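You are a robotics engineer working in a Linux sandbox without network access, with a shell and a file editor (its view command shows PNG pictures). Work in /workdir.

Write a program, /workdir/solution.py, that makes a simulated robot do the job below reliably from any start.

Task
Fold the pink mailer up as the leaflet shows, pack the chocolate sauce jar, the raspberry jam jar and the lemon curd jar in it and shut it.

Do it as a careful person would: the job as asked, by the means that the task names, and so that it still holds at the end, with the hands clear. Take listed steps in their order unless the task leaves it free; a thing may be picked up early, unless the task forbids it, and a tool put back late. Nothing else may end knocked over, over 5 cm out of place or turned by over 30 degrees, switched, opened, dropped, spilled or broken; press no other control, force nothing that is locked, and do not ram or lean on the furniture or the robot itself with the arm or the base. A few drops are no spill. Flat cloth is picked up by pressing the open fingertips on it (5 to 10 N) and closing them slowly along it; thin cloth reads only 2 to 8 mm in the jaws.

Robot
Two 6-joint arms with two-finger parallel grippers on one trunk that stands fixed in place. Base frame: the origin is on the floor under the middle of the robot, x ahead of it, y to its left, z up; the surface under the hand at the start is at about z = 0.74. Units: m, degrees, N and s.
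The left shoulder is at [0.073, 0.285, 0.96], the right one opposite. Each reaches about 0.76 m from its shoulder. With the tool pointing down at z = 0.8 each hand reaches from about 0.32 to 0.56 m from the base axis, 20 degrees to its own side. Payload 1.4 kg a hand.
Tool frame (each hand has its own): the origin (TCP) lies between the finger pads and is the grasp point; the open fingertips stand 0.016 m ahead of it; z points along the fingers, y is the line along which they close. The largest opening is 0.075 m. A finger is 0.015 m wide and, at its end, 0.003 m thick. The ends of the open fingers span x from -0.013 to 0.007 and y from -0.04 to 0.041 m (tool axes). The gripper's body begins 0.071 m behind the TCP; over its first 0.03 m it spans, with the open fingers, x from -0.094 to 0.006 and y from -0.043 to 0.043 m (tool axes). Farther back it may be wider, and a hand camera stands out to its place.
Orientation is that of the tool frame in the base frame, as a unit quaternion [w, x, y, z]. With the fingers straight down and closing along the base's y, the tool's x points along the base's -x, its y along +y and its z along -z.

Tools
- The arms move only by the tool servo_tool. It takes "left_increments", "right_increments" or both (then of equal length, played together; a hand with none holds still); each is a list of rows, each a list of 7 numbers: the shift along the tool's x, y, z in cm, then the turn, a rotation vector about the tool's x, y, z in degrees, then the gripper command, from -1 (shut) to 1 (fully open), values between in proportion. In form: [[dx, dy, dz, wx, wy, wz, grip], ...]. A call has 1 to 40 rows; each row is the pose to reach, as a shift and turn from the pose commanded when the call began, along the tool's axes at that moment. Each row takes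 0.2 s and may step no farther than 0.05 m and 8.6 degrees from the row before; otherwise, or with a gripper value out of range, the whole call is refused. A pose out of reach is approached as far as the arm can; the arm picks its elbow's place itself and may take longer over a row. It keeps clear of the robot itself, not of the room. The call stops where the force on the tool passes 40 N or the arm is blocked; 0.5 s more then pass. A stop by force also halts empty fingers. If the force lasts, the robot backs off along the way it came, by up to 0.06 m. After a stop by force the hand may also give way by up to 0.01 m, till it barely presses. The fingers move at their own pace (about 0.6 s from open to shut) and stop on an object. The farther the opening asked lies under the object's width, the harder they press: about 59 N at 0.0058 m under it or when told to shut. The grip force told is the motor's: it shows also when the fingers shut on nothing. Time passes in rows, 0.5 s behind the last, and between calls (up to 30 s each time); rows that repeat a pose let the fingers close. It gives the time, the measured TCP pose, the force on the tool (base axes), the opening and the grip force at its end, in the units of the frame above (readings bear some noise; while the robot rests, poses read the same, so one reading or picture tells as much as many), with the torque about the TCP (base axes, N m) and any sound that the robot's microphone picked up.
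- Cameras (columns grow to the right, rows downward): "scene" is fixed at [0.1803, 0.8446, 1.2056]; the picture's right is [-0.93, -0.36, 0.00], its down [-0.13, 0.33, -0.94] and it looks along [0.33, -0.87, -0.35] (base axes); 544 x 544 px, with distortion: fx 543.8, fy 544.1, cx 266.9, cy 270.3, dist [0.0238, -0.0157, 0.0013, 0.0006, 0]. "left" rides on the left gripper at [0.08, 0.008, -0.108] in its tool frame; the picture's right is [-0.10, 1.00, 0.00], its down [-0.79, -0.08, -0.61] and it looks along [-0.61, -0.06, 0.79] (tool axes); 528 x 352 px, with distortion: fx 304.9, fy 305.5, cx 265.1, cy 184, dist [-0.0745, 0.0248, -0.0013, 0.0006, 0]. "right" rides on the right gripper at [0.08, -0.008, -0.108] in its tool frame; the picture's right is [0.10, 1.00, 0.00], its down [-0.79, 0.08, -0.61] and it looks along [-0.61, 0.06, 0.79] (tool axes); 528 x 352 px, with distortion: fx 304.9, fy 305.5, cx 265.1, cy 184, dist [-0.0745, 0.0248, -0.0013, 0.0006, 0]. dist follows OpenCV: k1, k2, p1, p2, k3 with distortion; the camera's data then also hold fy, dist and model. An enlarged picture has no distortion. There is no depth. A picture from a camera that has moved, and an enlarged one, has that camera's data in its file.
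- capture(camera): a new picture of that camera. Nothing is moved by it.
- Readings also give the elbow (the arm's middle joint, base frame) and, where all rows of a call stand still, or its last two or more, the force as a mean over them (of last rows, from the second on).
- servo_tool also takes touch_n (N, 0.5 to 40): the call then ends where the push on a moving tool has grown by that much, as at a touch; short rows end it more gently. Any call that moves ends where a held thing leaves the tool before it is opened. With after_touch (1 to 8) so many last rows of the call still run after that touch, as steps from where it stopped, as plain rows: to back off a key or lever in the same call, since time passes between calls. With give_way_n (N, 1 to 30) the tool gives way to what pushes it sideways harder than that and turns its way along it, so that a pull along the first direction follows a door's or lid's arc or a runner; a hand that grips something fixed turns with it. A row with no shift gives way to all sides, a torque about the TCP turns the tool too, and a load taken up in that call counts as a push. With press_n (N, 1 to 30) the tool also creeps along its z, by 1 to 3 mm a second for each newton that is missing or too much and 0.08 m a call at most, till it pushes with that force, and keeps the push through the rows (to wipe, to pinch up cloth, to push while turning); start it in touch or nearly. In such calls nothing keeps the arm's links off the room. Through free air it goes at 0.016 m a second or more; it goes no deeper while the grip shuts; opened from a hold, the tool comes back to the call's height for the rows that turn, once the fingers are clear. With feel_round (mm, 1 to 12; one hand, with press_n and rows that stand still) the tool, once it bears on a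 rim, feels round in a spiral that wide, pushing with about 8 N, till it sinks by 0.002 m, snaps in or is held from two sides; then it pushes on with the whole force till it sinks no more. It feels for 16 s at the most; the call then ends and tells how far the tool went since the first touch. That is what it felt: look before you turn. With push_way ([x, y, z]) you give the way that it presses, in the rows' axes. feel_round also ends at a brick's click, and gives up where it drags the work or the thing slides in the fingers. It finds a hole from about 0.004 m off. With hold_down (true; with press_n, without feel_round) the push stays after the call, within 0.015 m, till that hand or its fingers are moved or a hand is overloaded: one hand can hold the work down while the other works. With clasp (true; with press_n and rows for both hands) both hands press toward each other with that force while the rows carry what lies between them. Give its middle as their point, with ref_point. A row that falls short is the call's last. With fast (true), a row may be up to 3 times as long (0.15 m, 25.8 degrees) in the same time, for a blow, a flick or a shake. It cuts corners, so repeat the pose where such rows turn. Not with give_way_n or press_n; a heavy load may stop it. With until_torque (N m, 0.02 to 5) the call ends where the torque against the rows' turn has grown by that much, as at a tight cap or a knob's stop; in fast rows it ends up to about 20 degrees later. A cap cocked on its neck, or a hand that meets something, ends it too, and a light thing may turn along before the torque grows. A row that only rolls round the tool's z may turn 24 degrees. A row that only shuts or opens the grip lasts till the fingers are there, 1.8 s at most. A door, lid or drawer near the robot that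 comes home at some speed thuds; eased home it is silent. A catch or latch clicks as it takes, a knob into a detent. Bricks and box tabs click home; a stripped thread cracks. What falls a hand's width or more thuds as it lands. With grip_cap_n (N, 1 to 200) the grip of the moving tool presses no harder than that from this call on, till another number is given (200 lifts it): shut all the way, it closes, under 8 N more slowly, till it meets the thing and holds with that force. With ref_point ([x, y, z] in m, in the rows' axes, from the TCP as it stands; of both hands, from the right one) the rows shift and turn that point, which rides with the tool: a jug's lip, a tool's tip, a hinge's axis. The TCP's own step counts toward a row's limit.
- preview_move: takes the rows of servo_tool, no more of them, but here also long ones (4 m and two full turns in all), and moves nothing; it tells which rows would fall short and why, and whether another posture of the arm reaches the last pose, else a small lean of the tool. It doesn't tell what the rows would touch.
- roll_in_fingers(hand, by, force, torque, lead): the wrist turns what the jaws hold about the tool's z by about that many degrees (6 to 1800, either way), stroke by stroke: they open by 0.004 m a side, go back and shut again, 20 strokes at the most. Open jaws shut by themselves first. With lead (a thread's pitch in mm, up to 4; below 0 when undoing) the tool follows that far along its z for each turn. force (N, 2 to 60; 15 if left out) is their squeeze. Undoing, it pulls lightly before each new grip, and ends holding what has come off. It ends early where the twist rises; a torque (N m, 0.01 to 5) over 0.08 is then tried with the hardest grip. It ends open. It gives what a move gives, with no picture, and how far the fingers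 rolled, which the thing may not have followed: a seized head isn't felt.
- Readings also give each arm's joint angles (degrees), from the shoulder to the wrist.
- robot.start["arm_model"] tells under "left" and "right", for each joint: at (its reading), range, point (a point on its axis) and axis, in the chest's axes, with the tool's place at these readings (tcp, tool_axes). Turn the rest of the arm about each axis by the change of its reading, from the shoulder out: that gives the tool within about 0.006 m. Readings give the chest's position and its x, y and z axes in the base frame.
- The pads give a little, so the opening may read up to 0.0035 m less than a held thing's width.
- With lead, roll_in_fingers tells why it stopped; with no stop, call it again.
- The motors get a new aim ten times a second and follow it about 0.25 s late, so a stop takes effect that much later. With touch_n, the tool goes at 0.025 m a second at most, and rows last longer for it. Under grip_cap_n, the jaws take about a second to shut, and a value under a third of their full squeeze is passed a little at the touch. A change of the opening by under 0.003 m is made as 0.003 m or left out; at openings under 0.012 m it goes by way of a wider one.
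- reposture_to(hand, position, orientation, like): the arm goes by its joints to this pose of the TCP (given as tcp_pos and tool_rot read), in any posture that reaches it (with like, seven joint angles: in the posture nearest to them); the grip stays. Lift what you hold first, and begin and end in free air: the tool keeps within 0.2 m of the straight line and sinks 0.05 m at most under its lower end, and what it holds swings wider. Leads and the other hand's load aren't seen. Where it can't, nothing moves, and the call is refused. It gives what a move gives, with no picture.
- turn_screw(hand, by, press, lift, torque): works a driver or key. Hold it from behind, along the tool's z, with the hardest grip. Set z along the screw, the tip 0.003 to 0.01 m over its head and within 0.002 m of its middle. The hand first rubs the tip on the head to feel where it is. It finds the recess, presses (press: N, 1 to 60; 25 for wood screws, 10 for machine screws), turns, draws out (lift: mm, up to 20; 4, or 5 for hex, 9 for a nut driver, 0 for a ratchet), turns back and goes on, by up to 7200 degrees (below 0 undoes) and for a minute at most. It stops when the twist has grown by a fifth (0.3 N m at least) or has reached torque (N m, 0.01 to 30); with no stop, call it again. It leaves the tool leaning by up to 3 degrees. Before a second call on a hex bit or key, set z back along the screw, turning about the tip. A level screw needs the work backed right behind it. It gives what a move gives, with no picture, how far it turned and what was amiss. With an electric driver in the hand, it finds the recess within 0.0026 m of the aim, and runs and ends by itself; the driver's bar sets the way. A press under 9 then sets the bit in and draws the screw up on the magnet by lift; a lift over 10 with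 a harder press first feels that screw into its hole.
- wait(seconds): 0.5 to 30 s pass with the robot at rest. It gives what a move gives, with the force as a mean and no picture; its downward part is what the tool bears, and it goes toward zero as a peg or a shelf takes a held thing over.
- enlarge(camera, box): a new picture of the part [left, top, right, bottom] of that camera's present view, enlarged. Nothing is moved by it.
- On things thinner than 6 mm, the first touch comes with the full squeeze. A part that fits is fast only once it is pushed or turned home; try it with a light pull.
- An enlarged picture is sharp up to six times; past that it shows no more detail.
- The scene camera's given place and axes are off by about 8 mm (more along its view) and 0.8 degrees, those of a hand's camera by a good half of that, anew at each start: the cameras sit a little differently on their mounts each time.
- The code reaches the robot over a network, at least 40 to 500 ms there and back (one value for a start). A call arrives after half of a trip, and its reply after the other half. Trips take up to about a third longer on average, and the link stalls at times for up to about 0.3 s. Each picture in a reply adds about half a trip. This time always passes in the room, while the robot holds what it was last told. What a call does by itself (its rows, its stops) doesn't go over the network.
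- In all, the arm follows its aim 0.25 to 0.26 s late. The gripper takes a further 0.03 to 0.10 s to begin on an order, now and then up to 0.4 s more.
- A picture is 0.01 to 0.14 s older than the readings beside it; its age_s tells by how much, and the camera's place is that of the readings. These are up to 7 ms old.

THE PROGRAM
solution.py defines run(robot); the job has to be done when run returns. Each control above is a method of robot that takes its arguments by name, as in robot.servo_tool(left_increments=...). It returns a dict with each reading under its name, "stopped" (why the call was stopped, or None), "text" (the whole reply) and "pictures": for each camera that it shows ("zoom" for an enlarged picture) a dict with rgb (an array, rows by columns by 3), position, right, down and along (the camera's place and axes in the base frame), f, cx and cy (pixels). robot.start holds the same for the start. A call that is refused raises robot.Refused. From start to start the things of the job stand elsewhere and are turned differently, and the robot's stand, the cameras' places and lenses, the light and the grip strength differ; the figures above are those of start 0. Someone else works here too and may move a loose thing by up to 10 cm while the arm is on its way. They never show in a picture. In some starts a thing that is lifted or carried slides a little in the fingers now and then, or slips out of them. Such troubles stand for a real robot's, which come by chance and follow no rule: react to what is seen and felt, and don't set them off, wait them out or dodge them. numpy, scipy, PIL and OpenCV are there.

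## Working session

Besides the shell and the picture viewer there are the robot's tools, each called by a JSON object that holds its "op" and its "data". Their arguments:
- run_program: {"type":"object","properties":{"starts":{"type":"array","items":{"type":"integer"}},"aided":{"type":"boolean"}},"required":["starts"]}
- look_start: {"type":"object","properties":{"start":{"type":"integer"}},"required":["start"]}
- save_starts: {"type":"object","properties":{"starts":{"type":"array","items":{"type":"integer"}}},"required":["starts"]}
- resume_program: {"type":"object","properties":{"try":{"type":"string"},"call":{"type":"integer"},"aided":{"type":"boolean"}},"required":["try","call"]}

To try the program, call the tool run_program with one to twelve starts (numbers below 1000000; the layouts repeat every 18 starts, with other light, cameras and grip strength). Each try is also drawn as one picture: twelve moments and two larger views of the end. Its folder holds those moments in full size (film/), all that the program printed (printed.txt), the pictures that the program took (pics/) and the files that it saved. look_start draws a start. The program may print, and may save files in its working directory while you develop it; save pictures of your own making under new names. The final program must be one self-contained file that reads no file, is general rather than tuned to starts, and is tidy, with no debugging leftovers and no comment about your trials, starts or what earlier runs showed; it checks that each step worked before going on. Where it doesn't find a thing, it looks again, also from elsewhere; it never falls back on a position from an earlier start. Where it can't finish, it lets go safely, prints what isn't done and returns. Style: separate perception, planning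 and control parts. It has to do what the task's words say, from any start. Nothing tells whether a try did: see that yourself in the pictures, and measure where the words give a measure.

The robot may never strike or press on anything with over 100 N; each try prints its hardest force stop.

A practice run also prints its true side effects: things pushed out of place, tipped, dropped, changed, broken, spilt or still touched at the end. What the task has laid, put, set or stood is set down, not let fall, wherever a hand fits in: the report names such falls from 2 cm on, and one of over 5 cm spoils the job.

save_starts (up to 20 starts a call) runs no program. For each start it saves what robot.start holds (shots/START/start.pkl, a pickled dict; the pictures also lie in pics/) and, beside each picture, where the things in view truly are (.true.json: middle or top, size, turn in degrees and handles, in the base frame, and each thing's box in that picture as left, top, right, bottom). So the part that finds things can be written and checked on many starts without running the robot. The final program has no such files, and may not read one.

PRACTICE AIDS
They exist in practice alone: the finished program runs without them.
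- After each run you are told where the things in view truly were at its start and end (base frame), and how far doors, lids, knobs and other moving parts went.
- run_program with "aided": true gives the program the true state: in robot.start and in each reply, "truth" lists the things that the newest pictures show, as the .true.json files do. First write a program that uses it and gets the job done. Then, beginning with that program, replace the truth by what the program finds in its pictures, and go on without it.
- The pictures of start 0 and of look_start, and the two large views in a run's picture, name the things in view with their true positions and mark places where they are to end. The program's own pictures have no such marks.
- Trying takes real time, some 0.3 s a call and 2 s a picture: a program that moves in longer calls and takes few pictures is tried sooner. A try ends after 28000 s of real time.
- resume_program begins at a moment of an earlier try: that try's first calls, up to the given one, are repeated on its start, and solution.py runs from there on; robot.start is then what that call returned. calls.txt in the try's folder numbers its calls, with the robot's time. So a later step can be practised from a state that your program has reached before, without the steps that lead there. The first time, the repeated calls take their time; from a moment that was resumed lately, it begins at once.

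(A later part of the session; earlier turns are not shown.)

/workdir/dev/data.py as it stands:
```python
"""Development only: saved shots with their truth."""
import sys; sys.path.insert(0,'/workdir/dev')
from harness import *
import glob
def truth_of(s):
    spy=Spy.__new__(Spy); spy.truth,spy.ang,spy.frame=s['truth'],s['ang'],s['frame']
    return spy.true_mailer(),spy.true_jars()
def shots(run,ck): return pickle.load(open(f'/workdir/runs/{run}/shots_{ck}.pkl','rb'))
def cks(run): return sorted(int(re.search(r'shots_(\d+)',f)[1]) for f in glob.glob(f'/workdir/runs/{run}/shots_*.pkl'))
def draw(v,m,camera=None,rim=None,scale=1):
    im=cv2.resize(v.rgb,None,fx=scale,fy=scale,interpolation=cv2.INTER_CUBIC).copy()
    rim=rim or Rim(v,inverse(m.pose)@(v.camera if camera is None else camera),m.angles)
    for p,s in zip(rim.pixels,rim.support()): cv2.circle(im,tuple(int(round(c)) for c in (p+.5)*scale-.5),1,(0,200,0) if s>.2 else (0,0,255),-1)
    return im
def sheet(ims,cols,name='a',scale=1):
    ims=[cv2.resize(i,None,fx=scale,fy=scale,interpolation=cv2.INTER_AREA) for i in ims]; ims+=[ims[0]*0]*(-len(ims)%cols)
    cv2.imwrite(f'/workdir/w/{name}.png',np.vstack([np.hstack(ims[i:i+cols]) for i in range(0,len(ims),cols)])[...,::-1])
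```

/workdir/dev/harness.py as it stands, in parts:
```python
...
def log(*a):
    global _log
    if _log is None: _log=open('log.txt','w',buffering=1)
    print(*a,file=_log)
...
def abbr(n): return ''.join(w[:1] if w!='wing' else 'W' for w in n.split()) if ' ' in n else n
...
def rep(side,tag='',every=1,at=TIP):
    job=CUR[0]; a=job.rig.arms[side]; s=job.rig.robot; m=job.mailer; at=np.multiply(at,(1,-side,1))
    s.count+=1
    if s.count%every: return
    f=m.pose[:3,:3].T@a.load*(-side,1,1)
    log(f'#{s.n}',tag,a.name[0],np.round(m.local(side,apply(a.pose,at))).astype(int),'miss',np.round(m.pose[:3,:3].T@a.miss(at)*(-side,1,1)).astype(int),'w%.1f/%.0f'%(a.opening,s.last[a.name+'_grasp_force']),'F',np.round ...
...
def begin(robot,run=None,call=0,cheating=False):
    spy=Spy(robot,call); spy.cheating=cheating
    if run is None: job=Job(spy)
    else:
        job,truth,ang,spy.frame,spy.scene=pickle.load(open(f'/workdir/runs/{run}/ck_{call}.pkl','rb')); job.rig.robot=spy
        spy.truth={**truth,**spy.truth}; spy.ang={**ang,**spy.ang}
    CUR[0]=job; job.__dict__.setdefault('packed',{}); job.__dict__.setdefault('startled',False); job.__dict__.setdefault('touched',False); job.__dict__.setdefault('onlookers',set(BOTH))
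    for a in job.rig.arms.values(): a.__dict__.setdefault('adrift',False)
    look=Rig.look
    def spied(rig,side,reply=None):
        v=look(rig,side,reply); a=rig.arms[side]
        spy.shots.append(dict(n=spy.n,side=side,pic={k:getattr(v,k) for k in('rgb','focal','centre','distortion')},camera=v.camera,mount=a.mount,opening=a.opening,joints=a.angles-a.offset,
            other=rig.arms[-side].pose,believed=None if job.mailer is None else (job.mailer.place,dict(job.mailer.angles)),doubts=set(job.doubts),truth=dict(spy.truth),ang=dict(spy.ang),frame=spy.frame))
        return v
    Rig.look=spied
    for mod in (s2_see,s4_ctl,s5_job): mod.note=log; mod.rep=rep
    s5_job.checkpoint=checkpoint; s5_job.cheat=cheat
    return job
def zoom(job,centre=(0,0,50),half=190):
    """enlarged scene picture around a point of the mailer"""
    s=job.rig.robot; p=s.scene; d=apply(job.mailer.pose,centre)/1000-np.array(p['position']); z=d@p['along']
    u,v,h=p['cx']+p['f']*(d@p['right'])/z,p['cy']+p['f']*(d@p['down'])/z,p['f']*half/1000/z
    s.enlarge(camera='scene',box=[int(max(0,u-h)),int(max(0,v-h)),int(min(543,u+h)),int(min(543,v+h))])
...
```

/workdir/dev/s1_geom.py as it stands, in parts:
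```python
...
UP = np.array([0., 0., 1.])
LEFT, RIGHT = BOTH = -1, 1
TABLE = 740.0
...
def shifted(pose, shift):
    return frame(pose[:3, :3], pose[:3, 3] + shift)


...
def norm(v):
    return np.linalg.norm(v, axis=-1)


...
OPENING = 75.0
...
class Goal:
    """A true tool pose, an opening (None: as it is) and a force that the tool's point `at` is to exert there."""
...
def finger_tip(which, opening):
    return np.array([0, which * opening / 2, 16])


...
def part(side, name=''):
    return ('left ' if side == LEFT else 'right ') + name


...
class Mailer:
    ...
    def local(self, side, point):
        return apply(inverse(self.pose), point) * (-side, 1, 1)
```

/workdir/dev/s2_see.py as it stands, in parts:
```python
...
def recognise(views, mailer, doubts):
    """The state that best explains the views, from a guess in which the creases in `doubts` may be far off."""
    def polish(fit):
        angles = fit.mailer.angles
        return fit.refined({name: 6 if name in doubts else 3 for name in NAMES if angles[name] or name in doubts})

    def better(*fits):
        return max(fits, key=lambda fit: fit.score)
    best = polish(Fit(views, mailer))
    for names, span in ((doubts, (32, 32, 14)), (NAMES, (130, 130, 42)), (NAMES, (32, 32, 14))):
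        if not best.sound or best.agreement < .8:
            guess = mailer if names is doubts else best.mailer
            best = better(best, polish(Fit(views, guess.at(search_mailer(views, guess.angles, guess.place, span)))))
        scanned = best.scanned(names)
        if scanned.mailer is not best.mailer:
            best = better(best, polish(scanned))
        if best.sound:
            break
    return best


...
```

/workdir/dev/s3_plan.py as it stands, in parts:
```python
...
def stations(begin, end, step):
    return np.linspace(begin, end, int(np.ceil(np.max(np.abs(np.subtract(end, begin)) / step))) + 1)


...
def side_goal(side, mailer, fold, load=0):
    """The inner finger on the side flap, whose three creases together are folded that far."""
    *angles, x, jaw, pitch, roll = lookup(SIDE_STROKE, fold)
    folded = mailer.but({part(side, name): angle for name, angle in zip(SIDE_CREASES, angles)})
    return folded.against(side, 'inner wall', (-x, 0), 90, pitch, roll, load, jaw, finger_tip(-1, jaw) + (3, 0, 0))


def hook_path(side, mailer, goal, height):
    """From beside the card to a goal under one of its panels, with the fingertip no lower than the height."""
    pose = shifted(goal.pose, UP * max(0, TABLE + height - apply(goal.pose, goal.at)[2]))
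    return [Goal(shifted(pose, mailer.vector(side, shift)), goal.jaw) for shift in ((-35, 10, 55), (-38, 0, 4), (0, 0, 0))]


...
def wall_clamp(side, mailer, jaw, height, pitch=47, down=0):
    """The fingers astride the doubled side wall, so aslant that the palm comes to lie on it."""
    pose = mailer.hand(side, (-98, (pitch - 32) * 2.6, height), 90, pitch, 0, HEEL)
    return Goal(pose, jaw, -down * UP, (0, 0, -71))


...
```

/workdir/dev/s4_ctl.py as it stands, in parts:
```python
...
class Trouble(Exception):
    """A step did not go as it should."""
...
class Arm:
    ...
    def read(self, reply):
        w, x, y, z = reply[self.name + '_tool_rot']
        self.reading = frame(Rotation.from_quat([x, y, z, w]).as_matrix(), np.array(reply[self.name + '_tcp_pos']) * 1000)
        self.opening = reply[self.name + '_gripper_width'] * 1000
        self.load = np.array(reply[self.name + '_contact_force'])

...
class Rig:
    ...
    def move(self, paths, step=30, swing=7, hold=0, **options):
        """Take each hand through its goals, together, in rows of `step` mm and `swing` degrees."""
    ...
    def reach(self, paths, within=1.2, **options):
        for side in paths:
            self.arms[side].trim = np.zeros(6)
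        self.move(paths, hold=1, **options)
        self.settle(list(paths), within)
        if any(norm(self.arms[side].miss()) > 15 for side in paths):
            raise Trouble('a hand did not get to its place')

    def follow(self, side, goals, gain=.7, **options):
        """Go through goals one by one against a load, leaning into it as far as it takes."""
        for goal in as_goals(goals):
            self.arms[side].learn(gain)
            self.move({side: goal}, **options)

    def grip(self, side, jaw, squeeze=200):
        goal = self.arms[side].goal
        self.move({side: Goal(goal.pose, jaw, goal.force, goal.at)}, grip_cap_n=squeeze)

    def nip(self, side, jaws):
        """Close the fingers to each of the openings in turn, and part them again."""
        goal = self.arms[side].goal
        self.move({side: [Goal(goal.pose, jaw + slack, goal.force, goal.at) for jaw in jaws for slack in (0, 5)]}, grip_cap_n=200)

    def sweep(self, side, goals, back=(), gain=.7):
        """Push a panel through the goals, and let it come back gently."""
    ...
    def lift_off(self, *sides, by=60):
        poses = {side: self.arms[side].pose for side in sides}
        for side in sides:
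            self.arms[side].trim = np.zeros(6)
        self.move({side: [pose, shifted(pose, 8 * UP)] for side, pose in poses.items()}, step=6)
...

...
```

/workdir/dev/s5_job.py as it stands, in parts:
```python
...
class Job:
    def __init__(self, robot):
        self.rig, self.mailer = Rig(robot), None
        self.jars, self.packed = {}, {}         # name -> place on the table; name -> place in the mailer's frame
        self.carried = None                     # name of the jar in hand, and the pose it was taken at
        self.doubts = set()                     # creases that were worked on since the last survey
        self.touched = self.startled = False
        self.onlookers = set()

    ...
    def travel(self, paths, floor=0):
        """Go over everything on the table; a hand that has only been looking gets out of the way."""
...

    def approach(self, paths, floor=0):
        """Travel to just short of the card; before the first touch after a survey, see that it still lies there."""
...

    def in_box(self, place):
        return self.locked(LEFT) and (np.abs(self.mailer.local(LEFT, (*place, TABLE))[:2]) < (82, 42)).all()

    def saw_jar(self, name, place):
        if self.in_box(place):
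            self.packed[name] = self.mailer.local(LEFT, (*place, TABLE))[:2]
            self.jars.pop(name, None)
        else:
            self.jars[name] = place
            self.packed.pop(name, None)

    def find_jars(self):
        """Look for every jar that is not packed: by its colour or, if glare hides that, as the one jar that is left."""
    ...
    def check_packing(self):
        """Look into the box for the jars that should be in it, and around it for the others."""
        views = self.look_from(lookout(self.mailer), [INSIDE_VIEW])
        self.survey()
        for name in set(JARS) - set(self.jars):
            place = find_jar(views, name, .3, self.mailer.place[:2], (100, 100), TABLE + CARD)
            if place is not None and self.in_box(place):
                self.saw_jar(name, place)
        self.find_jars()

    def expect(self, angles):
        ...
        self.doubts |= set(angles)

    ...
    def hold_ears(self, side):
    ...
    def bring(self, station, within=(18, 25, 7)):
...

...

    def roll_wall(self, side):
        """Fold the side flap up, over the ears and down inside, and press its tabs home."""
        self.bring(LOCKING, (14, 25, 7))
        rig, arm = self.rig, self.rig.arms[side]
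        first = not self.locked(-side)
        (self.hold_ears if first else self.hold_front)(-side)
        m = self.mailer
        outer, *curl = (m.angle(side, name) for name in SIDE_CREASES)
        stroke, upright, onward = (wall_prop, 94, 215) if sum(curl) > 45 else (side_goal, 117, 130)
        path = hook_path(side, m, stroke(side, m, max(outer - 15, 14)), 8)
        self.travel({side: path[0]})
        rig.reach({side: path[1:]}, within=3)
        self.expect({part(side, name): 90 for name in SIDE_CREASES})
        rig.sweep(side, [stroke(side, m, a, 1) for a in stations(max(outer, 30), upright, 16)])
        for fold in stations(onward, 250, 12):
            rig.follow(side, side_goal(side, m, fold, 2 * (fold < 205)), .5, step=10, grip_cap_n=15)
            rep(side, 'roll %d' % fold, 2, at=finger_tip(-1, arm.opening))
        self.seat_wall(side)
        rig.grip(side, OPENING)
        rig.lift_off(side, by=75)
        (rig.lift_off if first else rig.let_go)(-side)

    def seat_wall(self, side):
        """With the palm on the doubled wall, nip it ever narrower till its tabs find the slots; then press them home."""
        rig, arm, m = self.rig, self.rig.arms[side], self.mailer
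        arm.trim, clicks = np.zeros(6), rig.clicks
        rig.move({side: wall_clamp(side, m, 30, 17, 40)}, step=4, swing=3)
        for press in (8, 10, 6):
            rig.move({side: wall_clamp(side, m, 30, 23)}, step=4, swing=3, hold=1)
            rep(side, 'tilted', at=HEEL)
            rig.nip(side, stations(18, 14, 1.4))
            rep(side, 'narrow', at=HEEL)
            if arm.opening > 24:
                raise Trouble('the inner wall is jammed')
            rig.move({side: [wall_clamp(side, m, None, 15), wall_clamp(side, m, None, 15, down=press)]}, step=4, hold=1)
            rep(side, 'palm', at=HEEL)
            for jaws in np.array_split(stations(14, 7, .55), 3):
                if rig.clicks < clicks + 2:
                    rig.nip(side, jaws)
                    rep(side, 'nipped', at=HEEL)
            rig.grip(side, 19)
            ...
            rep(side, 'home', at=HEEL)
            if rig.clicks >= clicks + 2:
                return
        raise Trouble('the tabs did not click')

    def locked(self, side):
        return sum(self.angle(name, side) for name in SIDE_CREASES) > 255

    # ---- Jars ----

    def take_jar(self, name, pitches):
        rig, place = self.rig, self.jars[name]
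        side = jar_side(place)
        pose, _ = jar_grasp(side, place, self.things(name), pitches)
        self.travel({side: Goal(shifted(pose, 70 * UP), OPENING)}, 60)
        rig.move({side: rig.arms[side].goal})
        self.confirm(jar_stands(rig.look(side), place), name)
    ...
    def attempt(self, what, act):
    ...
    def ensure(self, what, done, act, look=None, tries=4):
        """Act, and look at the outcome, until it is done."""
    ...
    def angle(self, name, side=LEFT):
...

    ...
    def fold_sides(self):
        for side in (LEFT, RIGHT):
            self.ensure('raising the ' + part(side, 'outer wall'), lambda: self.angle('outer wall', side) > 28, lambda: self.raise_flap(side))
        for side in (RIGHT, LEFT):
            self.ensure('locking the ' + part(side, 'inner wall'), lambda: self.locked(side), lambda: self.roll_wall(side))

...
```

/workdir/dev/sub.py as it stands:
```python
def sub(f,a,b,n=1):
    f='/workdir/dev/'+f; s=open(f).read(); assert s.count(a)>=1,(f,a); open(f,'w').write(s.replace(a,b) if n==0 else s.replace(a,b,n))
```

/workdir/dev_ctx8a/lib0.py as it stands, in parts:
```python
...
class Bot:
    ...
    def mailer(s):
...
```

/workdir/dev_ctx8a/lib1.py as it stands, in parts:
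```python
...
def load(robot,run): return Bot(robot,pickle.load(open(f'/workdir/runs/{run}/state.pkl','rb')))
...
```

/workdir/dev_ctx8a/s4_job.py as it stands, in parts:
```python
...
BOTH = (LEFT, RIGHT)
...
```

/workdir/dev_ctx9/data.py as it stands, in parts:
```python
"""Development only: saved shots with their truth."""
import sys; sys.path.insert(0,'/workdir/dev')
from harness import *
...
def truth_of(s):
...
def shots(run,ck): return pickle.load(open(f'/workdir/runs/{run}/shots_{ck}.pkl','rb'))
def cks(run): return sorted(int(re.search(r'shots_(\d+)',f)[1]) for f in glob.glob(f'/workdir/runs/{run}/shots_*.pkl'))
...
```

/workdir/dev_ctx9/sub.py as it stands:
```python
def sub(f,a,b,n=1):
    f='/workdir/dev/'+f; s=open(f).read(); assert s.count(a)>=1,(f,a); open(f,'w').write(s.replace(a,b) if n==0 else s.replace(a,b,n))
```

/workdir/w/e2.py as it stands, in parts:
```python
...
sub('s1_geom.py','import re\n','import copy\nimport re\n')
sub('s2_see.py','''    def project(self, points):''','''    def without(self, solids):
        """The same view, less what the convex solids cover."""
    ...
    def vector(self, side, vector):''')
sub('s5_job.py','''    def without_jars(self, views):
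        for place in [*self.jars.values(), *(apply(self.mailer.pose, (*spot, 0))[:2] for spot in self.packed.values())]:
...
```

```bash
cd /workdir && cat > w/c5.py <<'EOF'
import sys; sys.path.insert(0,'/workdir/dev')
from data import *
for run in sys.argv[1:]:
  t=open(f'/workdir/runs/{run}/log.txt').read(); prev=set()
  for ck in cks(run):
    S=shots(run,ck)
    if 'packing' not in S[-1]['tag']: continue
    job,*_=pickle.load(open(f'/workdir/runs/{run}/ck_{ck}.pkl','rb')); m,J=truth_of(S[-1])
    low=re.findall(r'lowered (\w) \[\s*(-?\d+)\s+(-?\d+)\s+(-?\d+)',t[:t.index(f'== CK {ck} ')])[-1]
    for n in set(job.packed)-prev:
        print(run[-3:],n[:4],'hand',low[0],int(low[1])*(1 if low[0]=='l' else -1),low[2],'true',m.local(LEFT,(*J[n],0))[:2],'seen',job.packed[n])
    prev=set(job.packed)
EOF
python3 w/c5.py 074_start201 074_start217 075_start226 075_start218 075_start224; sed -n '/CK 128/,/CK 183/p' runs/075_start226/log.txt | cut -c1-170; grep -B3 -A3 "TROUBLE a hand" runs/075_start224/log.txt | cut -c1-170
```

```text
201 rasp hand l -51 8 true [-50.8   7.8] seen [-48.8   9.9]
201 lemo hand r -1 -7 true [ 1.8 -6.1] seen [ 2.9 -6. ]
201 choc hand r 53 9 true [57.5  9. ] seen [52.3 10.6]
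217 rasp hand l -51 9 true [-56.7  10. ] seen [-54.4  11.2]
217 lemo hand r -3 -7 true [ 3.9 -6.1] seen [ 7.7 -6.3]
217 choc hand r 53 12 true [43.4 10.5] seen [40.7 13. ]
226 rasp hand l -49 9 true [-49.4  10.3] seen [-58.2  12.1]
226 lemo hand r -2 -11 true [-1.6 -7.1] seen [-9.9 -4.3]
226 choc hand r 48 11 true [51.8  9.9] seen [54.  10.1]
218 rasp hand l -47 11 true [-44.8   9.8] seen [-41.8  10.7]
218 lemo hand r 4 -12 true [  5.8 -11.1] seen [  9. -10.]
218 choc hand r 54 12 true [56.4 10. ] seen [51.5 12.2]
224 rasp hand l -48 11 true [-42.8  11.7] seen [-41.8  12.5]
224 choc hand r 2 -12 true [ 7.8 -9.1] seen [10.9 -9.1]
224 lemo hand r 54 13 true [55.7 12.1] seen [59.7 12. ]
== CK 128 moving the mailer t=223.5 (354 -34 -119) 
   error [-1.8  0.4 -0.1] 
   glance 0.63 0.97 923 [-1.3  2.1 -0.4]
#136 closed r [ 31 -54   8] miss [-2  3 -3] w69.0/9 F [ 0 -3 25] (353 -34 -119) 
#137 rolled r [ 30 -59   9] miss [-1  1  5] w44.9/0 F [3 3 9] (354 -35 -120) front:11
#140 STOP stopped in row 2 (right hand): the force on the tool passed its limit at 40 N (the readings are from after the stop); the commanded pose is now the measured one
TROUBLE stopped in row 2 (right hand): the force on the tool passed its limit at 40 N (the readings are from after the stop); the commanded pose is now the measured one
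   survey 0.93 0.99
== CK 154 lifting the front wall t=293.2 (353 -34 -119) front:9
   error [-2.1  1.1  0.1] 
-- lifting the front wall 2
   glance 0.62 0.97 919 [-0.8  1.8 -0.3]
#164 closed r [ 29 -56   8] miss [-1  4 -4] w65.7/7 F [ 0 -3 23] (351 -33 -119) front:9
#165 rolled r [ 29 -58  10] miss [ 0  5 -3] w57.8/12 F [ 0 -2 12] (352 -34 -119) front:62
#169 closed r [ 30 -64   8] miss [-1 -2 -5] w38.9/4 F [-2 -5 17] (347 -31 -120) front:47
#170 rolled r [ 27 -55   9] miss [ 2 -6  9] w4.3/20 F [-3 -3 13] (350 -34 -119) front:130
#171 pinched r [ 28 -60   9] miss [ 1  3 -1] w2.6/10 F [ 0 -1 10] (350 -34 -119) front:90
   survey 0.89 0.98
== CK 183 lifting the front wall t=376.4 (354 -37 -119) front:61
   jar lemon curd jar 0.64 [ 276. -340.]
-- packing the raspberry jam jar 5
   close look 0.35 [1. 1.]
TROUBLE a hand did not get to its place
   survey 0.77 0.99
   jar raspberry jam jar 0.68 [549. 299.]
   jar chocolate sauce jar 0.52 [ 423. -329.]
```

```bash
cd /workdir && cat > w/e3.py <<'EOF'
import sys,re; sys.path.insert(0,'/workdir/dev')
from sub import sub
s=open('/workdir/dev/s5_job.py').read()
a=s.index('    def roll_wall(self, side):'); b=s.index('    # ---- Jars ----')
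new='''    def roll_wall(self, side):
        """Fold the side flap up, over the ears and down inside."""
        rig, m = self.rig, self.mailer
        outer, *curl = (m.angle(side, name) for name in SIDE_CREASES)
        stroke, upright, onward = (wall_prop, 94, 215) if sum(curl) > 45 else (side_goal, 117, 130)
        path = hook_path(side, m, stroke(side, m, max(outer - 15, 14)), 8)
        self.travel({side: path[0]})
        rig.reach({side: path[1:]}, within=3)
        self.expect({part(side, name): 90 for name in SIDE_CREASES})
        rig.sweep(side, [stroke(side, m, a, 1) for a in stations(max(outer, 30), upright, 16)])
        for fold in stations(onward, 250, 12):
            rig.follow(side, side_goal(side, m, fold, 2 * (fold < 205)), .5, step=10, grip_cap_n=15)
            rep(side, 'roll %d' % fold, 2, at=finger_tip(-1, rig.arms[side].opening))
        rig.arms[side].trim = np.zeros(6)
        rig.move({side: wall_clamp(side, m, 30, 17, 40)}, step=4, swing=3)

    def lean_on_wall(self, side, force):
        """From astride the doubled wall, gather it in the fingers and lay the palm on it."""
        rig, m = self.rig, self.mailer
        rig.move({side: wall_clamp(side, m, 30, 23)}, step=4, swing=3, hold=1)
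        rep(side, 'tilted', at=HEEL)
        rig.nip(side, stations(18, 14, 1.4))
        rep(side, 'narrow', at=HEEL)
        if rig.arms[side].opening > 24:
            raise Trouble('the inner wall is jammed')
        rig.move({side: [wall_clamp(side, m, None, 15), wall_clamp(side, m, None, 15, down=force)]}, step=4, hold=1)
        rep(side, 'palm', at=HEEL)

    def seat_wall(self, side):
        """Nip the doubled wall ever narrower till its tabs find the slots, and press them home; tells if both clicked."""
        rig = self.rig
        for jaws in np.array_split(stations(14, 7, .55), 3):
            if rig.clicks < 2:
                rig.nip(side, jaws)
                rep(side, 'nipped', at=HEEL)
        rig.grip(side, 19)
        rig.move({side: wall_clamp(side, self.mailer, 19, 13, down=15)}, step=4, hold=2)
        rep(side, 'home', at=HEEL)
        return rig.clicks >= 2

    def lock_wall(self, side):
        self.bring(LOCKING, (14, 25, 7))
        rig = self.rig
        rig.clicks = 0
        self.latched.discard(side)
        if self.turned_in(side):
            self.expect({part(side, name): 90 for name in SIDE_CREASES})
            self.approach({side: Goal(shifted(wall_clamp(side, self.mailer, 44, 75).pose, 10 * UP), 44)})
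            rig.reach({side: wall_clamp(side, self.mailer, 44, 30)}, step=12, within=2.5)
            self.lean_on_wall(side, 8)
        else:
            take, leave = (self.hold_front, rig.let_go) if self.locked(-side) else (self.hold_ears, rig.lift_off)
            take(-side)
            self.roll_wall(side)
            self.lean_on_wall(side, 8)
            leave(-side)
        for force in (10, 6, 0):
            if self.seat_wall(side):
                break
            if not force:
                raise Trouble('the tabs did not click')
            self.lean_on_wall(side, force)
        self.latched.add(side)
        rig.grip(side, OPENING)
        rig.lift_off(side, by=75)

    def turned_in(self, side):
        return sum(self.angle(name, side) for name in SIDE_CREASES) > 255

    def locked(self, side):
        return side in self.latched and self.turned_in(side)

'''
open('/workdir/dev/s5_job.py','w').write(s[:a]+new+s[b:])
sub('s5_job.py','lambda: self.roll_wall(side))','lambda: self.lock_wall(side))')
sub('s5_job.py','''        self.touched = self.startled = False
''','''        self.latched = set()                    # sides whose tabs have clicked
        self.touched = self.startled = False
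''')
sub('s5_job.py','''            if place is not None and self.in_box(place):
                self.saw_jar(name, place)
        self.find_jars()''','''            if place is not None and self.in_box(place) and norm(self.spot(place) - self.packed.get(name, np.inf)) > 12:
                self.saw_jar(name, place)
        self.find_jars()''')
sub('s5_job.py','''    def in_box(self, place):
        return self.locked(LEFT) and (np.abs(self.mailer.local(LEFT, (*place, TABLE))[:2]) < (82, 42)).all()
''','''    def spot(self, place):
        return self.mailer.local(LEFT, (*place, TABLE))[:2]

    def in_box(self, place):
        return self.locked(LEFT) and (np.abs(self.spot(place)) < (82, 42)).all()
''')
sub('s5_job.py','self.packed[name] = self.mailer.local(LEFT, (*place, TABLE))[:2]','self.packed[name] = self.spot(place)')
sub('harness.py',"job.__dict__.setdefault('packed',{});","job.__dict__.setdefault('packed',{}); job.__dict__.setdefault('latched',{s for s in BOTH if job.mailer and job.turned_in(s)});")
sub('s2_see.py','''        if best.sound:
            break''','''        if best.sound and best.agreement > .73:
            break''')
EOF
python3 w/e3.py; cat dev/ev.py; timeout 500 python3 dev/ev.py 075_start231 2>&1 | tail -22 | cut -c1-150
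```

```text
from data import *
import time
def sets(runs):
    for run in runs:
        for ck in cks(run):
            S=shots(run,ck)
            if len(S)>=4 and S[-1]['believed'] is not None and not any(w in S[-1]['tag'] for w in('room','calib')): yield run,ck,S[-4:]
def errs(m,t):
    d={k:m.angles[k]-t.angles[k] for k in NAMES}
    for s in BOTH: d[part(s,'inner wall')]+=d.pop(part(s,'wall top'))
    return np.round(m.place-t.place,1),' '.join('%s%+.0f'%(abbr(k),v) for k,v in d.items() if abs(v)>3.5)
if __name__=='__main__':
  for run,ck,S in sets(sys.argv[1:]):
    V=[load_view(s) for s in S]; t,_=truth_of(S[-1]); b=Mailer(*S[-1]['believed']); t0=time.time()
    f=recognise(V,b,S[-1]['doubts'])
    print(run[-2:],ck,S[-1]['tag'][:24].ljust(24),'%.2f %.2f %4.0f %4.1fs'%(f.agreement,f.cover,f.score,time.time()-t0),*errs(f.mailer,t),flush=True)
31 185 lifting the front wall   0.88 0.98 3679  1.1s [-1.2  0.1 -0. ] 
31 207 folding the front wall   0.89 0.99 3604  2.0s [ 0.8 -1.  -0.4] 
31 228 folding the front wall   0.90 0.99 3623  2.0s [ 0.5 -0.7 -0.4] 
31 289 folding the back wall    0.81 0.98 4423  1.1s [-1.6  0.2 -0.9] lbe+6 rbe+6
31 307 moving the mailer        0.82 0.98 4670  0.4s [-0.6 -0.6 -0.4] lbe+6 rbe+6
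31 356 folding the right ears   0.83 0.98 4695  2.7s [-1.  -0.3 -0.3] lbe+6
31 405 folding the left ears    0.87 0.98 4918  2.4s [-0.7 -0.9 -1. ] 
31 438 raising the left outer w 0.84 0.98 4664  1.2s [-0.7 -0.6  0.1] 
31 472 raising the right outer  0.83 0.98 4652  1.9s [-1.4 -0.6 -0. ] 
31 491 moving the mailer        0.81 0.97 4417  0.5s [-1.3 -0.5  0. ] 
31 561 locking the right inner  0.84 0.98 4212  3.1s [-1.3 -0.5 -1. ] rfe+4 rbe+4
31 611 locking the left inner w 0.78 0.97 3506 12.6s [-0.6 -0.7  0. ] lfe-7 lbe+6
31 624 moving the mailer        0.80 0.97 3576 10.2s [-0.5 -0.9  0. ] 
31 643 moving the mailer        0.79 0.97 3666 10.2s [-0.3 -1.  -0.8] lfe-5 lbe+17
31 662 opening the lid          0.79 0.97 3194  9.3s [ 0.3 -1.7 -0.1] lbe+13
31 675 moving the mailer        0.79 0.97 3459  9.3s [ 0.4 -1.3 -0.1] lbe+16
31 696 moving the mailer        0.79 0.97 3570  9.6s [ 0.1 -0.7 -0.4] lbe+18
31 715 opening the lid          0.82 0.97 3248  9.1s [-0.2 -1.4 -0.3] 
31 728 moving the mailer        0.79 0.97 3462  9.1s [-0.2 -1.  -0.3] lbe+16
31 746 moving the mailer        0.79 0.97 3547  9.4s [ 0.7 -0.6 -0.6] lbe+18
31 759 opening the lid          0.78 0.97 3533  9.8s [ 0.7 -0.5 -0.5] lbe+18
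31 778 opening the lid          0.81 0.97 3218  8.6s [ 0.2 -1.1 -0.4] 
```

```bash
cd /workdir && cat > solution.py <<'EOF'
import sys; sys.path.insert(0,'/workdir/dev')
from harness import *
@guarded
def run(robot):
    job=begin(robot,'075_start231',491)
    for side in (RIGHT,LEFT): job.ensure('locking', lambda: job.locked(side), lambda: job.lock_wall(side),tries=2)
EOF
python3 dev/dry.py 15 | grep -E "lock|Error|line"
```

```text
locking the right inner wall       jar111 cf 17 gd  63 leaf 184 y  393 | jar 66 cf 31 gd  21 leaf 168 y -382 gap (87, 'cam', 'hand') rows 196
locking the left inner wall        jar 56 cf 26 gd  16 leaf 167 y  477 | jar182 cf 33 gd  55 leaf 255 y -303 gap (72, 'hand', 'hand') rows 163
```

{"op": "resume_program", "data": {"try": "075_start231", "call": 491, "aided": true}}

```text
start 231: the program ran to its end; ended at 1005 s after 117 calls; force stops 0; side effects: none; picture: runs/076_start231/film.png
truly, at the start (base frame, m): pink mailer middle [0.298, -0.132, 0.741], turned -78.0 degrees; chocolate sauce jar middle [0.478, -0.273, 0.759], turned -43.0 degrees; pink mailer inside top [0.302, -0.131, 0.743], turned -78.0 degrees; raspberry jam jar middle [0.485, 0.124, 0.759], turned -174.0 degrees; lemon curd jar middle [0.496, -0.522, 0.759], turned 85.0 degrees; pink mailer left outer wall middle [0.269, 0.0, 0.741], turned to -0.0 degrees (shut 90.0, open 0.0); pink mailer left wall top middle [0.261, 0.034, 0.741], turned to 0.0 degrees (shut 90.0, open 0.0); pink mailer right inner wall middle [0.342, -0.331, 0.741], turned to 0.0 degrees (shut 90.0, open 0.0); pink mailer left back ear middle [0.356, 0.009, 0.741], turned to 0.0 degrees (shut 90.0, open 0.0); pink mailer left inner wall middle [0.254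, 0.067, 0.741], turned to 0.0 degrees (shut 90.0, open 0.0); pink mailer right wall top middle [0.334, -0.298, 0.741], turned to 0.0 degrees (shut 90.0, open 0.0); pink mailer front wall middle [0.212, -0.151, 0.741], turned to 0.0 degrees (shut 90.0, open 0.0); pink mailer back wall middle [0.384, -0.113, 0.741], turned to -0.0 degrees (shut 90.0, open 0.0); pink mailer right outer wall middle [0.327, -0.264, 0.741], turned to -0.0 degrees (shut 90.0, open 0.0); pink mailer right front ear middle [0.24, -0.273, 0.741], turned to -0.0 degrees (shut 90.0, open 0.0); pink mailer left lid wing middle [0.444, 0.018, 0.741], turned to 0.0 degrees (shut 90.0, open 0.0)
truly, at the end (base frame, m): pink mailer middle [0.349, 0.047, 0.741], turned -90.0 degrees; chocolate sauce jar middle [0.454, -0.332, 0.759], turned 19.0 degrees; pink mailer inside top [0.353, 0.047, 0.743], turned -90.0 degrees; raspberry jam jar middle [0.443, 0.385, 0.759], turned -174.0 degrees; lemon curd jar middle [0.496, -0.522, 0.759], turned 85.0 degrees; pink mailer left lid wing middle [0.407, 0.162, 0.86], turned to 0.6 degrees (shut 90.0, open 0.0); pink mailer right lid wing middle [0.408, -0.068, 0.86], turned to 0.1 degrees (shut 90.0, open 0.0); pink mailer left wall top middle [0.349, 0.147, 0.804], turned to 92.0 degrees (shut 90.0, open 0.0); pink mailer right wall top middle [0.35, -0.054, 0.805], turned to 86.4 degrees (shut 90.0, open 0.0); pink mailer left outer wall middle [0.349, 0.15, 0.773], turned to 89.6 degrees (shut 90.0, open 0.0); pink mailer left inner wall middle [0.349, 0.143, 0.773], turned to 87.3 degrees (shut 90.0, open 0.0); pink mailer left back ear middle [0.381, 0.147, 0.772], turned to 89.5 degrees (shut 90.0, open 0.0); pink mailer left front ear middle [0.317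, 0.147, 0.772], turned to 89.5 degrees (shut 90.0, open 0.0); pink mailer right outer wall middle [0.35, -0.057, 0.773], turned to 89.6 degrees (shut 90.0, open 0.0); pink mailer tuck flap middle [0.408, 0.047, 0.942], turned to 0.0 degrees (shut 90.0, open 0.0); pink mailer right inner wall middle [0.35, -0.05, 0.774], turned to 92.9 degrees (shut 90.0, open 0.0)
truly, parts that move: pink mailer left outer wall turns from 90 (shut) to 0 (open) degrees: -0 at the start, -1.1 to 90.4 on the way, 89.6 at the end; pink mailer left wall top turns from 90 (shut) to 0 (open) degrees: 0 at the start, -1.6 to 99.1 on the way, 92 at the end; pink mailer right inner wall turns from 90 (shut) to 0 (open) degrees: 0 at the start, -0.6 to 109.4 on the way, 92.9 at the end; pink mailer left back ear turns from 90 (shut) to 0 (open) degrees: 0 at the start, -18.9 to 172 on the way, 89.5 at the end; pink mailer left inner wall turns from 90 (shut) to 0 (open) degrees: 0 at the start, -1.5 to 96.4 on the way, 87.3 at the end; pink mailer right wall top turns from 90 (shut) to 0 (open) degrees: 0 at the start, -0.7 to 86.7 on the way, 86.4 at the end; pink mailer front wall turns from 90 (shut) to 0 (open) degrees: 0 at the start, 0 to 143.4 on the way, 89.1 at the end; pink mailer back wall turns from 90 (shut) to 0 (open) degrees: -0 at the start, -0.2 to 145.3 on the way, 89.3 at the end
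```

```bash
cd /workdir; grep -vE "sweep|roll" runs/076_start231/log.txt | cut -c1-160
```

```text
-- locking 1
   glance 0.75 0.99 1735 [ 1.7  1.5 -0. ]
#497 on ears l [-101   -2   61] miss [ 1 13  3] w52.8/0 F [0 0 6] (360 45 -91) low:34 front:79 back:77 row:44
#498 ears 73 l [-100   -1   59] miss [0 8 2] w43.0/0 F [0 0 6] (360 45 -91) low:33 front:81 back:79 row:44
#499 ears 79 l [-100    0   59] miss [0 3 0] w39.8/0 F [-1  0  6] (360 45 -91) low:33 front:83 back:78 row:44
#500 ears 85 l [-99   2  57] miss [-1 -1 -2] w33.2/0 F [ 0 -1  6] (360 45 -91) low:33 lbe:95 front:86 back:80 row:44
#501 ears 92 l [-99   2  55] miss [-1 -4 -4] w26.4/0 F [0 0 8] (360 45 -91) low:32 lbe:95 front:87 back:82 row:44 lfe:94
#502 ears held l [-97   3  56] miss [-3 -5 -5] w25.8/0 F [ 0 -1 14] (360 45 -91) low:32 lbe:96 front:87 back:82 row:44 lfe:95
#524 tilted r [-89  36  23] miss [-9  3  0] w30.0/0 F [2 1 0] (362 45 -90) low:32 riw:79 lbe:99 rwt:76 front:88 back:82 row:88 lfe:98
#525 narrow r [-93  40  25] miss [-5 -1 -2] w18.8/1 F [0 0 0] (363 47 -89) low:32 riw:94 lbe:101 rwt:74 front:88 back:82 row:89 lfe:100
#526 palm r [-91  42  16] miss [-7 -3 -1] w19.0/2 F [1 1 5] (363 47 -89) low:32 riw:92 lbe:101 rwt:78 front:88 back:82 row:89 lfe:100
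#529 nipped r [-94  41  16] miss [-4 -2 -1] w17.2/2 F [1 0 8] (363 45 -90) low:33 riw:97 rwt:75 front:88 back:82 row:89
#530 STOP stopped in row 5 (right hand): the held thing left the tool; the commanded pose is now the measured one
#531 nipped r [-92  41  17] miss [-6 -2 -2] w14.0/0 F [2 1 9] (367 50 -91) low:33 riw:107 rwt:70 front:88 back:82 row:90
#532 nipped r [-93  40  17] miss [-5 -1 -2] w12.0/0 F [2 0 7] (367 50 -91) low:33 riw:108 rwt:70 front:88 back:82 row:90
#534 home r [-90  41  17] miss [-8 -2 -4] w18.8/0 F [ 1  1 16] (366 48 -91) low:33 riw:107 rwt:70 front:88 back:82 row:90
#535 tilted r [-103   33   16] miss [5 6 7] w29.8/0 F [ 0  1 -1] (362 34 -91) low:33 riw:107 rwt:70 front:88 back:82 row:90
#536 narrow r [-103   34   17] miss [5 5 6] w18.8/0 F [-1  0  0] (362 41 -91) low:33 riw:107 rwt:70 front:88 back:82 row:90
#537 palm r [-99  38  16] miss [ 1  1 -1] w18.6/0 F [ 0  0 12] (362 41 -91) low:33 riw:107 rwt:70 front:88 back:82 row:90
#538 nipped r [-98  37  15] miss [0 2 0] w17.0/0 F [ 1  0 10] (361 43 -91 tilt2) low:33 riw:109 rwt:69 front:88 back:82 row:90
#539 nipped r [-97  38  16] miss [-1  1 -1] w14.0/0 F [ 1 -1 10] (361 45 -90) low:33 riw:106 rwt:70 front:88 back:82 row:90
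#540 nipped r [-95  38  16] miss [-3  1 -1] w11.6/0 F [0 0 9] (361 47 -90) low:33 riw:108 rwt:71 front:88 back:83 row:90
#542 home r [-92  40  16] miss [-6 -1 -3] w18.4/0 F [ 2  1 15] (360 46 -90) low:33 riw:101 rwt:78 front:88 back:83 row:90
#543  > heard: click, click
#543 tilted r [-104   32   16] miss [6 7 7] w30.4/0 F [ 0  0 -1] (356 32 -90) low:33 riw:99 rwt:80 front:88 back:87 row:90
#544 narrow r [-103   33   17] miss [5 6 6] w18.6/0 F [1 0 0] (356 40 -90) low:33 riw:99 rwt:80 front:88 back:88 row:90
#545 palm r [-100   36   14] miss [2 3 1] w18.6/0 F [0 1 7] (356 40 -90) low:33 riw:99 rwt:80 front:88 back:88 row:90
#547 home r [-98  38  14] miss [ 0  1 -1] w18.4/0 F [ 0 -1 16] (356 40 -90) low:33 riw:94 rwt:86 front:88 back:88 row:90
   survey 0.82 0.98
== CK 560 locking t=926.9 (354 31 -89) low:34 riw:93 rwt:87 front:88 back:88 row:90
   error [ 0.2 -0.9 -0.2] rfe+4 rbe+4
-- locking 1
   glance 0.75 0.98 1187 [-1.6  1.   0.3]
#565 pinched front wall r [-61 -56  36] miss [ 0 -1 -1] w2.2/55 F [0 1 1] (356 30 -89) low:34 riw:93 rwt:87 front:88 back:88 row:90
#589 tilted l [-90  34  22] miss [-8  5  1] w30.2/1 F [ 0 -1  1] (357 29 -90) lwt:98 liw:55
#590 narrow l [-95  41  26] miss [-3 -2 -3] w19.2/2 F [0 1 0] (359 28 -90) lwt:83 liw:83
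#591 palm l [-94  46  23] miss [-4 -7 -8] w19.6/5 F [1 0 7] (359 28 -90) lwt:84 liw:83
#595  > heard: click, click
#595 nipped l [-99  38  13] miss [1 1 2] w16.4/0 F [2 0 4] (356 31 -89) lwt:83 liw:96
#597 home l [-97  39  14] miss [-1  0 -1] w19.6/0 F [ 0  0 15] (356 32 -89) 
   survey 0.80 0.98
== CK 608 locking t=1004.6 (352 44 -91) 
   error [ 0.7 -1.2 -0.2] rfe+4 rbe+4
```

```bash
cd /workdir && cat > solution.py <<'EOF'
import sys; sys.path.insert(0,'/workdir/dev')
from harness import *
@guarded
def run(robot):
    job=begin(robot,'075_start231',491); rig=job.rig; side=RIGHT; s=rig.robot
    job.hold_ears(LEFT); job.roll_wall(side); job.lean_on_wall(side,8)
    def st(tag):
        a=rig.arms[side]; log(s.n,tag,'w%.1f/%.0f'%(a.opening,s.last['right_grasp_force']),a.load,*('%s %.1f'%(abbr(k),s.ang[k]) for k in ('right outer wall','right wall top','right inner wall','back','front','right back ear','right front ear')),'sum %.1f'%(s.ang['right wall top']+s.ang['right inner wall']+s.ang['right outer wall']-90))
    st('lean')
    for jaw in (12,9,7,4,0):
        rig.grip(side,jaw); st('nip %d'%jaw)
        if jaw==7: s.capture(camera='right'); zoom(job,(95,0,40),90)
        rig.grip(side,max(jaw+5,12)); st('  slack')
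        if rig.clicks: break
    rig.grip(side,19); st('open')
EOF
```

```text
(no output)
```

{"op": "resume_program", "data": {"try": "075_start231", "call": 491, "aided": true}}

```text
start 231: the program ran to its end; ended at 853 s after 44 calls; force stops 0; side effects: mailer left front ear is still touched; mailer left back ear is still touched; mailer right roll is still touched; mailer left inner is still touched; picture: runs/077_start231/film.png
truly, at the start (base frame, m): pink mailer middle [0.298, -0.132, 0.741], turned -78.0 degrees; chocolate sauce jar middle [0.478, -0.273, 0.759], turned -43.0 degrees; pink mailer inside top [0.302, -0.131, 0.743], turned -78.0 degrees; raspberry jam jar middle [0.485, 0.124, 0.759], turned -174.0 degrees; lemon curd jar middle [0.496, -0.522, 0.759], turned 85.0 degrees; pink mailer left outer wall middle [0.269, 0.0, 0.741], turned to -0.0 degrees (shut 90.0, open 0.0); pink mailer left wall top middle [0.261, 0.034, 0.741], turned to 0.0 degrees (shut 90.0, open 0.0); pink mailer right inner wall middle [0.342, -0.331, 0.741], turned to 0.0 degrees (shut 90.0, open 0.0); pink mailer left back ear middle [0.356, 0.009, 0.741], turned to 0.0 degrees (shut 90.0, open 0.0); pink mailer left inner wall middle [0.254, 0.067, 0.741], turned to 0.0 degrees (shut 90.0, open 0.0); pink mailer right wall top middle [0.334, -0.298, 0.741], turned to 0.0 degrees (shut 90.0, open 0.0); pink mailer front wall middle [0.212, -0.151, 0.741], turned to 0.0 degrees (shut 90.0, open 0.0); pink mailer back wall middle [0.384, -0.113, 0.741], turned to -0.0 degrees (shut 90.0, open 0.0); pink mailer right outer wall middle [0.327, -0.264, 0.741], turned to -0.0 degrees (shut 90.0, open 0.0); pink mailer right front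 ear middle [0.24, -0.273, 0.741], turned to -0.0 degrees (shut 90.0, open 0.0); pink mailer left lid wing middle [0.444, 0.018, 0.741], turned to 0.0 degrees (shut 90.0, open 0.0)
truly, at the end (base frame, m): pink mailer middle [0.36, 0.052, 0.741], turned -88.0 degrees; pink mailer inside top [0.364, 0.052, 0.743], turned -88.0 degrees; raspberry jam jar middle [0.443, 0.385, 0.759], turned -174.0 degrees; pink mailer right back ear middle [0.399, -0.047, 0.774], turned to 89.5 degrees (shut 90.0, open 0.0); pink mailer right inner wall middle [0.364, -0.044, 0.775], turned to 98.4 degrees (shut 90.0, open 0.0); pink mailer right outer wall middle [0.364, -0.051, 0.773], turned to 89.6 degrees (shut 90.0, open 0.0); pink mailer right wall top middle [0.364, -0.048, 0.805], turned to 80.9 degrees (shut 90.0, open 0.0); pink mailer left front ear middle [0.325, 0.146, 0.772], turned to 101.8 degrees (shut 90.0, open 0.0); pink mailer left back ear middle [0.393, 0.148, 0.774], turned to 103.2 degrees (shut 90.0, open 0.0); pink mailer right front ear middle [0.332, -0.049, 0.772], turned to 89.5 degrees (shut 90.0, open 0.0); pink mailer left outer wall middle [0.356, 0.182, 0.759], turned to 32.5 degrees (shut 90.0, open 0.0); pink mailer left wall top middle [0.355, 0.212, 0.777], turned to -0.0 degrees (shut 90.0, open 0.0); pink mailer left lid wing middle [0.426, 0.17, 0.859], turned to 0.7 degrees (shut 90.0, open 0.0); pink mailer front wall middle [0.303, 0.05, 0.773], turned to 89.3 degrees (shut 90.0, open 0.0); pink mailer back wall middle [0.42, 0.054, 0.773], turned to 83.5 degrees (shut 90.0, open 0.0); pink mailer right lid wing middle [0.434, -0.061, 0.859], turned to 0.1 degrees (shut 90.0, open 0.0)
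truly, parts that move: pink mailer left outer wall turns from 90 (shut) to 0 (open) degrees: -0 at the start, -0 to 43.1 on the way, 32.5 at the end; pink mailer left wall top turns from 90 (shut) to 0 (open) degrees: 0 at the start, 0 to 1.2 on the way, -0 at the end; pink mailer right inner wall turns from 90 (shut) to 0 (open) degrees: 0 at the start, 0 to 109.4 on the way, 98.4 at the end; pink mailer left back ear turns from 90 (shut) to 0 (open) degrees: 0 at the start, 0 to 103.2 on the way, 103.2 at the end; pink mailer left inner wall turns from 90 (shut) to 0 (open) degrees: 0 at the start, 0 to 1.2 on the way, 0.3 at the end; pink mailer right wall top turns from 90 (shut) to 0 (open) degrees: 0 at the start, 0 to 84.9 on the way, 80.9 at the end; pink mailer front wall turns from 90 (shut) to 0 (open) degrees: 0 at the start, 0 to 89.3 on the way, 89.3 at the end; pink mailer back wall turns from 90 (shut) to 0 (open) degrees: -0 at the start, -0 to 83.5 on the way, 83.5 at the end
```

```bash
cd /workdir; grep -vE "sweep|roll|ears" runs/077_start231/log.txt | cut -c1-160; ls runs/077_start231/pics | tail -5
```

```text
   glance 0.76 0.99 1737 [ 1.7  0.9 -0. ]
#524 tilted r [-89  35  23] miss [-9  4  0] w30.2/1 F [1 0 0] (362 45 -89) low:32 riw:81 lbe:99 rwt:75 front:88 back:82 row:88 lfe:98
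#525 narrow r [-94  39  25] miss [-4  0 -2] w19.8/1 F [ 0 -2  2] (363 47 -89) low:32 riw:95 lbe:101 rwt:73 front:88 back:82 row:89 lfe:99
#526 palm r [-92  40  16] miss [-6 -1 -1] w19.2/2 F [0 0 6] (363 47 -89) low:32 riw:94 lbe:101 rwt:76 front:88 back:82 row:89 lfe:100
526 lean w19.2/2 [0.  0.5 5.9] row 89.2 rwt 76.4 riw 94.0 back 82.5 front 88.5 rbe 89.4 rfe 89.4 sum 169.6
527 nip 12 w14.4/19 [-1.  -2.2 12.3] row 90.5 rwt 70.1 riw 103.5 back 82.5 front 88.7 rbe 91.0 rfe 92.3 sum 174.1
528   slack w16.8/11 [-1.  -1.1  7.8] row 90.2 rwt 73.1 riw 98.1 back 82.7 front 88.7 rbe 90.9 rfe 89.7 sum 171.4
529 nip 9 w9.2/10 [-0.4 -0.8  7. ] row 90.0 rwt 70.7 riw 109.4 back 82.7 front 89.1 rbe 89.6 rfe 89.6 sum 180.1
530   slack w14.0/0 [1.  1.3 5.2] row 89.7 rwt 75.3 riw 103.8 back 83.0 front 89.1 rbe 89.5 rfe 89.5 sum 178.8
#531  > heard: click, click
531 nip 7 w9.0/17 [-1.7 -1.7  8.2] row 89.8 rwt 80.9 riw 99.4 back 83.2 front 89.2 rbe 89.7 rfe 89.5 sum 180.1
534   slack w12.0/0 [0.6 1.  5.8] row 89.6 rwt 80.8 riw 98.5 back 83.4 front 89.3 rbe 89.5 rfe 89.5 sum 178.9
535 open w18.8/0 [-0.2  1.7  6.1] row 89.6 rwt 80.9 riw 98.4 back 83.5 front 89.3 rbe 89.5 rfe 89.5 sum 178.9
545_left.png
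584_right.json
584_right.png
585_zoom.json
585_zoom.png
```

```bash
cd /workdir && cat > w/e4.py <<'EOF'
import sys,re; sys.path.insert(0,'/workdir/dev')
from sub import sub
s=open('/workdir/dev/s5_job.py').read()
a=s.index('    def lean_on_wall(self, side, force):'); b=s.index('    def turned_in(')
new='''    def seat_wall(self, side, force):
        """With the palm on the doubled wall, nip it ever narrower till its tabs find the slots."""
        rig, m = self.rig, self.mailer
        rig.move({side: wall_clamp(side, m, 30, 23)}, step=4, swing=3, hold=1)
        rep(side, 'tilted', at=HEEL)
        rig.nip(side, stations(18, 14, 1.4))
        rep(side, 'narrow', at=HEEL)
        if rig.arms[side].opening > 24:
            raise Trouble('the inner wall is jammed')
        rig.move({side: [wall_clamp(side, m, None, 15), wall_clamp(side, m, None, 15, down=force)]}, step=4, hold=1)
        rep(side, 'palm', at=HEEL)
        for jaw in (12, 10, 9, 8, 7, 6, 4):
            if rig.clicks < 2:
                rig.grip(side, jaw)
                rig.grip(side, max(jaw + 5, 12))
                rep(side, 'nipped %d' % jaw, at=HEEL)
        rig.grip(side, 19)

    def lock_wall(self, side):
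        self.bring(LOCKING, (14, 25, 7))
        rig = self.rig
        rig.clicks = 0
        self.latched.discard(side)
        if self.turned_in(side):
            self.expect({part(side, name): 90 for name in SIDE_CREASES})
            self.approach({side: wall_clamp(side, self.mailer, 44, 85)})
            rig.reach({side: wall_clamp(side, self.mailer, 44, 30)}, step=12, within=2.5)
            self.seat_wall(side, 8)
        else:
            take, leave = (self.hold_front, rig.let_go) if self.locked(-side) else (self.hold_ears, rig.lift_off)
            take(-side)
            self.roll_wall(side)
            self.seat_wall(side, 8)
            leave(-side)
        for force in (11, 6, None):
            rig.move({side: wall_clamp(side, self.mailer, 19, 13, down=15)}, step=4, hold=3)
            rep(side, 'home', at=HEEL)
            if rig.clicks >= 2:
                break
            if force is None:
                raise Trouble('the tabs did not click')
            self.seat_wall(side, force)
        self.latched.add(side)
        rig.grip(side, OPENING)
        rig.lift_off(side, by=75)

'''
open('/workdir/dev/s5_job.py','w').write(s[:a]+new+s[b:])
EOF
python3 w/e4.py; cat > solution.py <<'EOF'
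import sys; sys.path.insert(0,'/workdir/dev')
from harness import *
@guarded
def run(robot):
    job=begin(robot,'075_start231',491)
    for side in (RIGHT,LEFT): job.ensure('locking', lambda: job.locked(side), lambda: job.lock_wall(side),tries=2)
    job.latched.discard(RIGHT); job.attempt('reseat',lambda: job.lock_wall(RIGHT))
EOF
```

```text
(no output)
```

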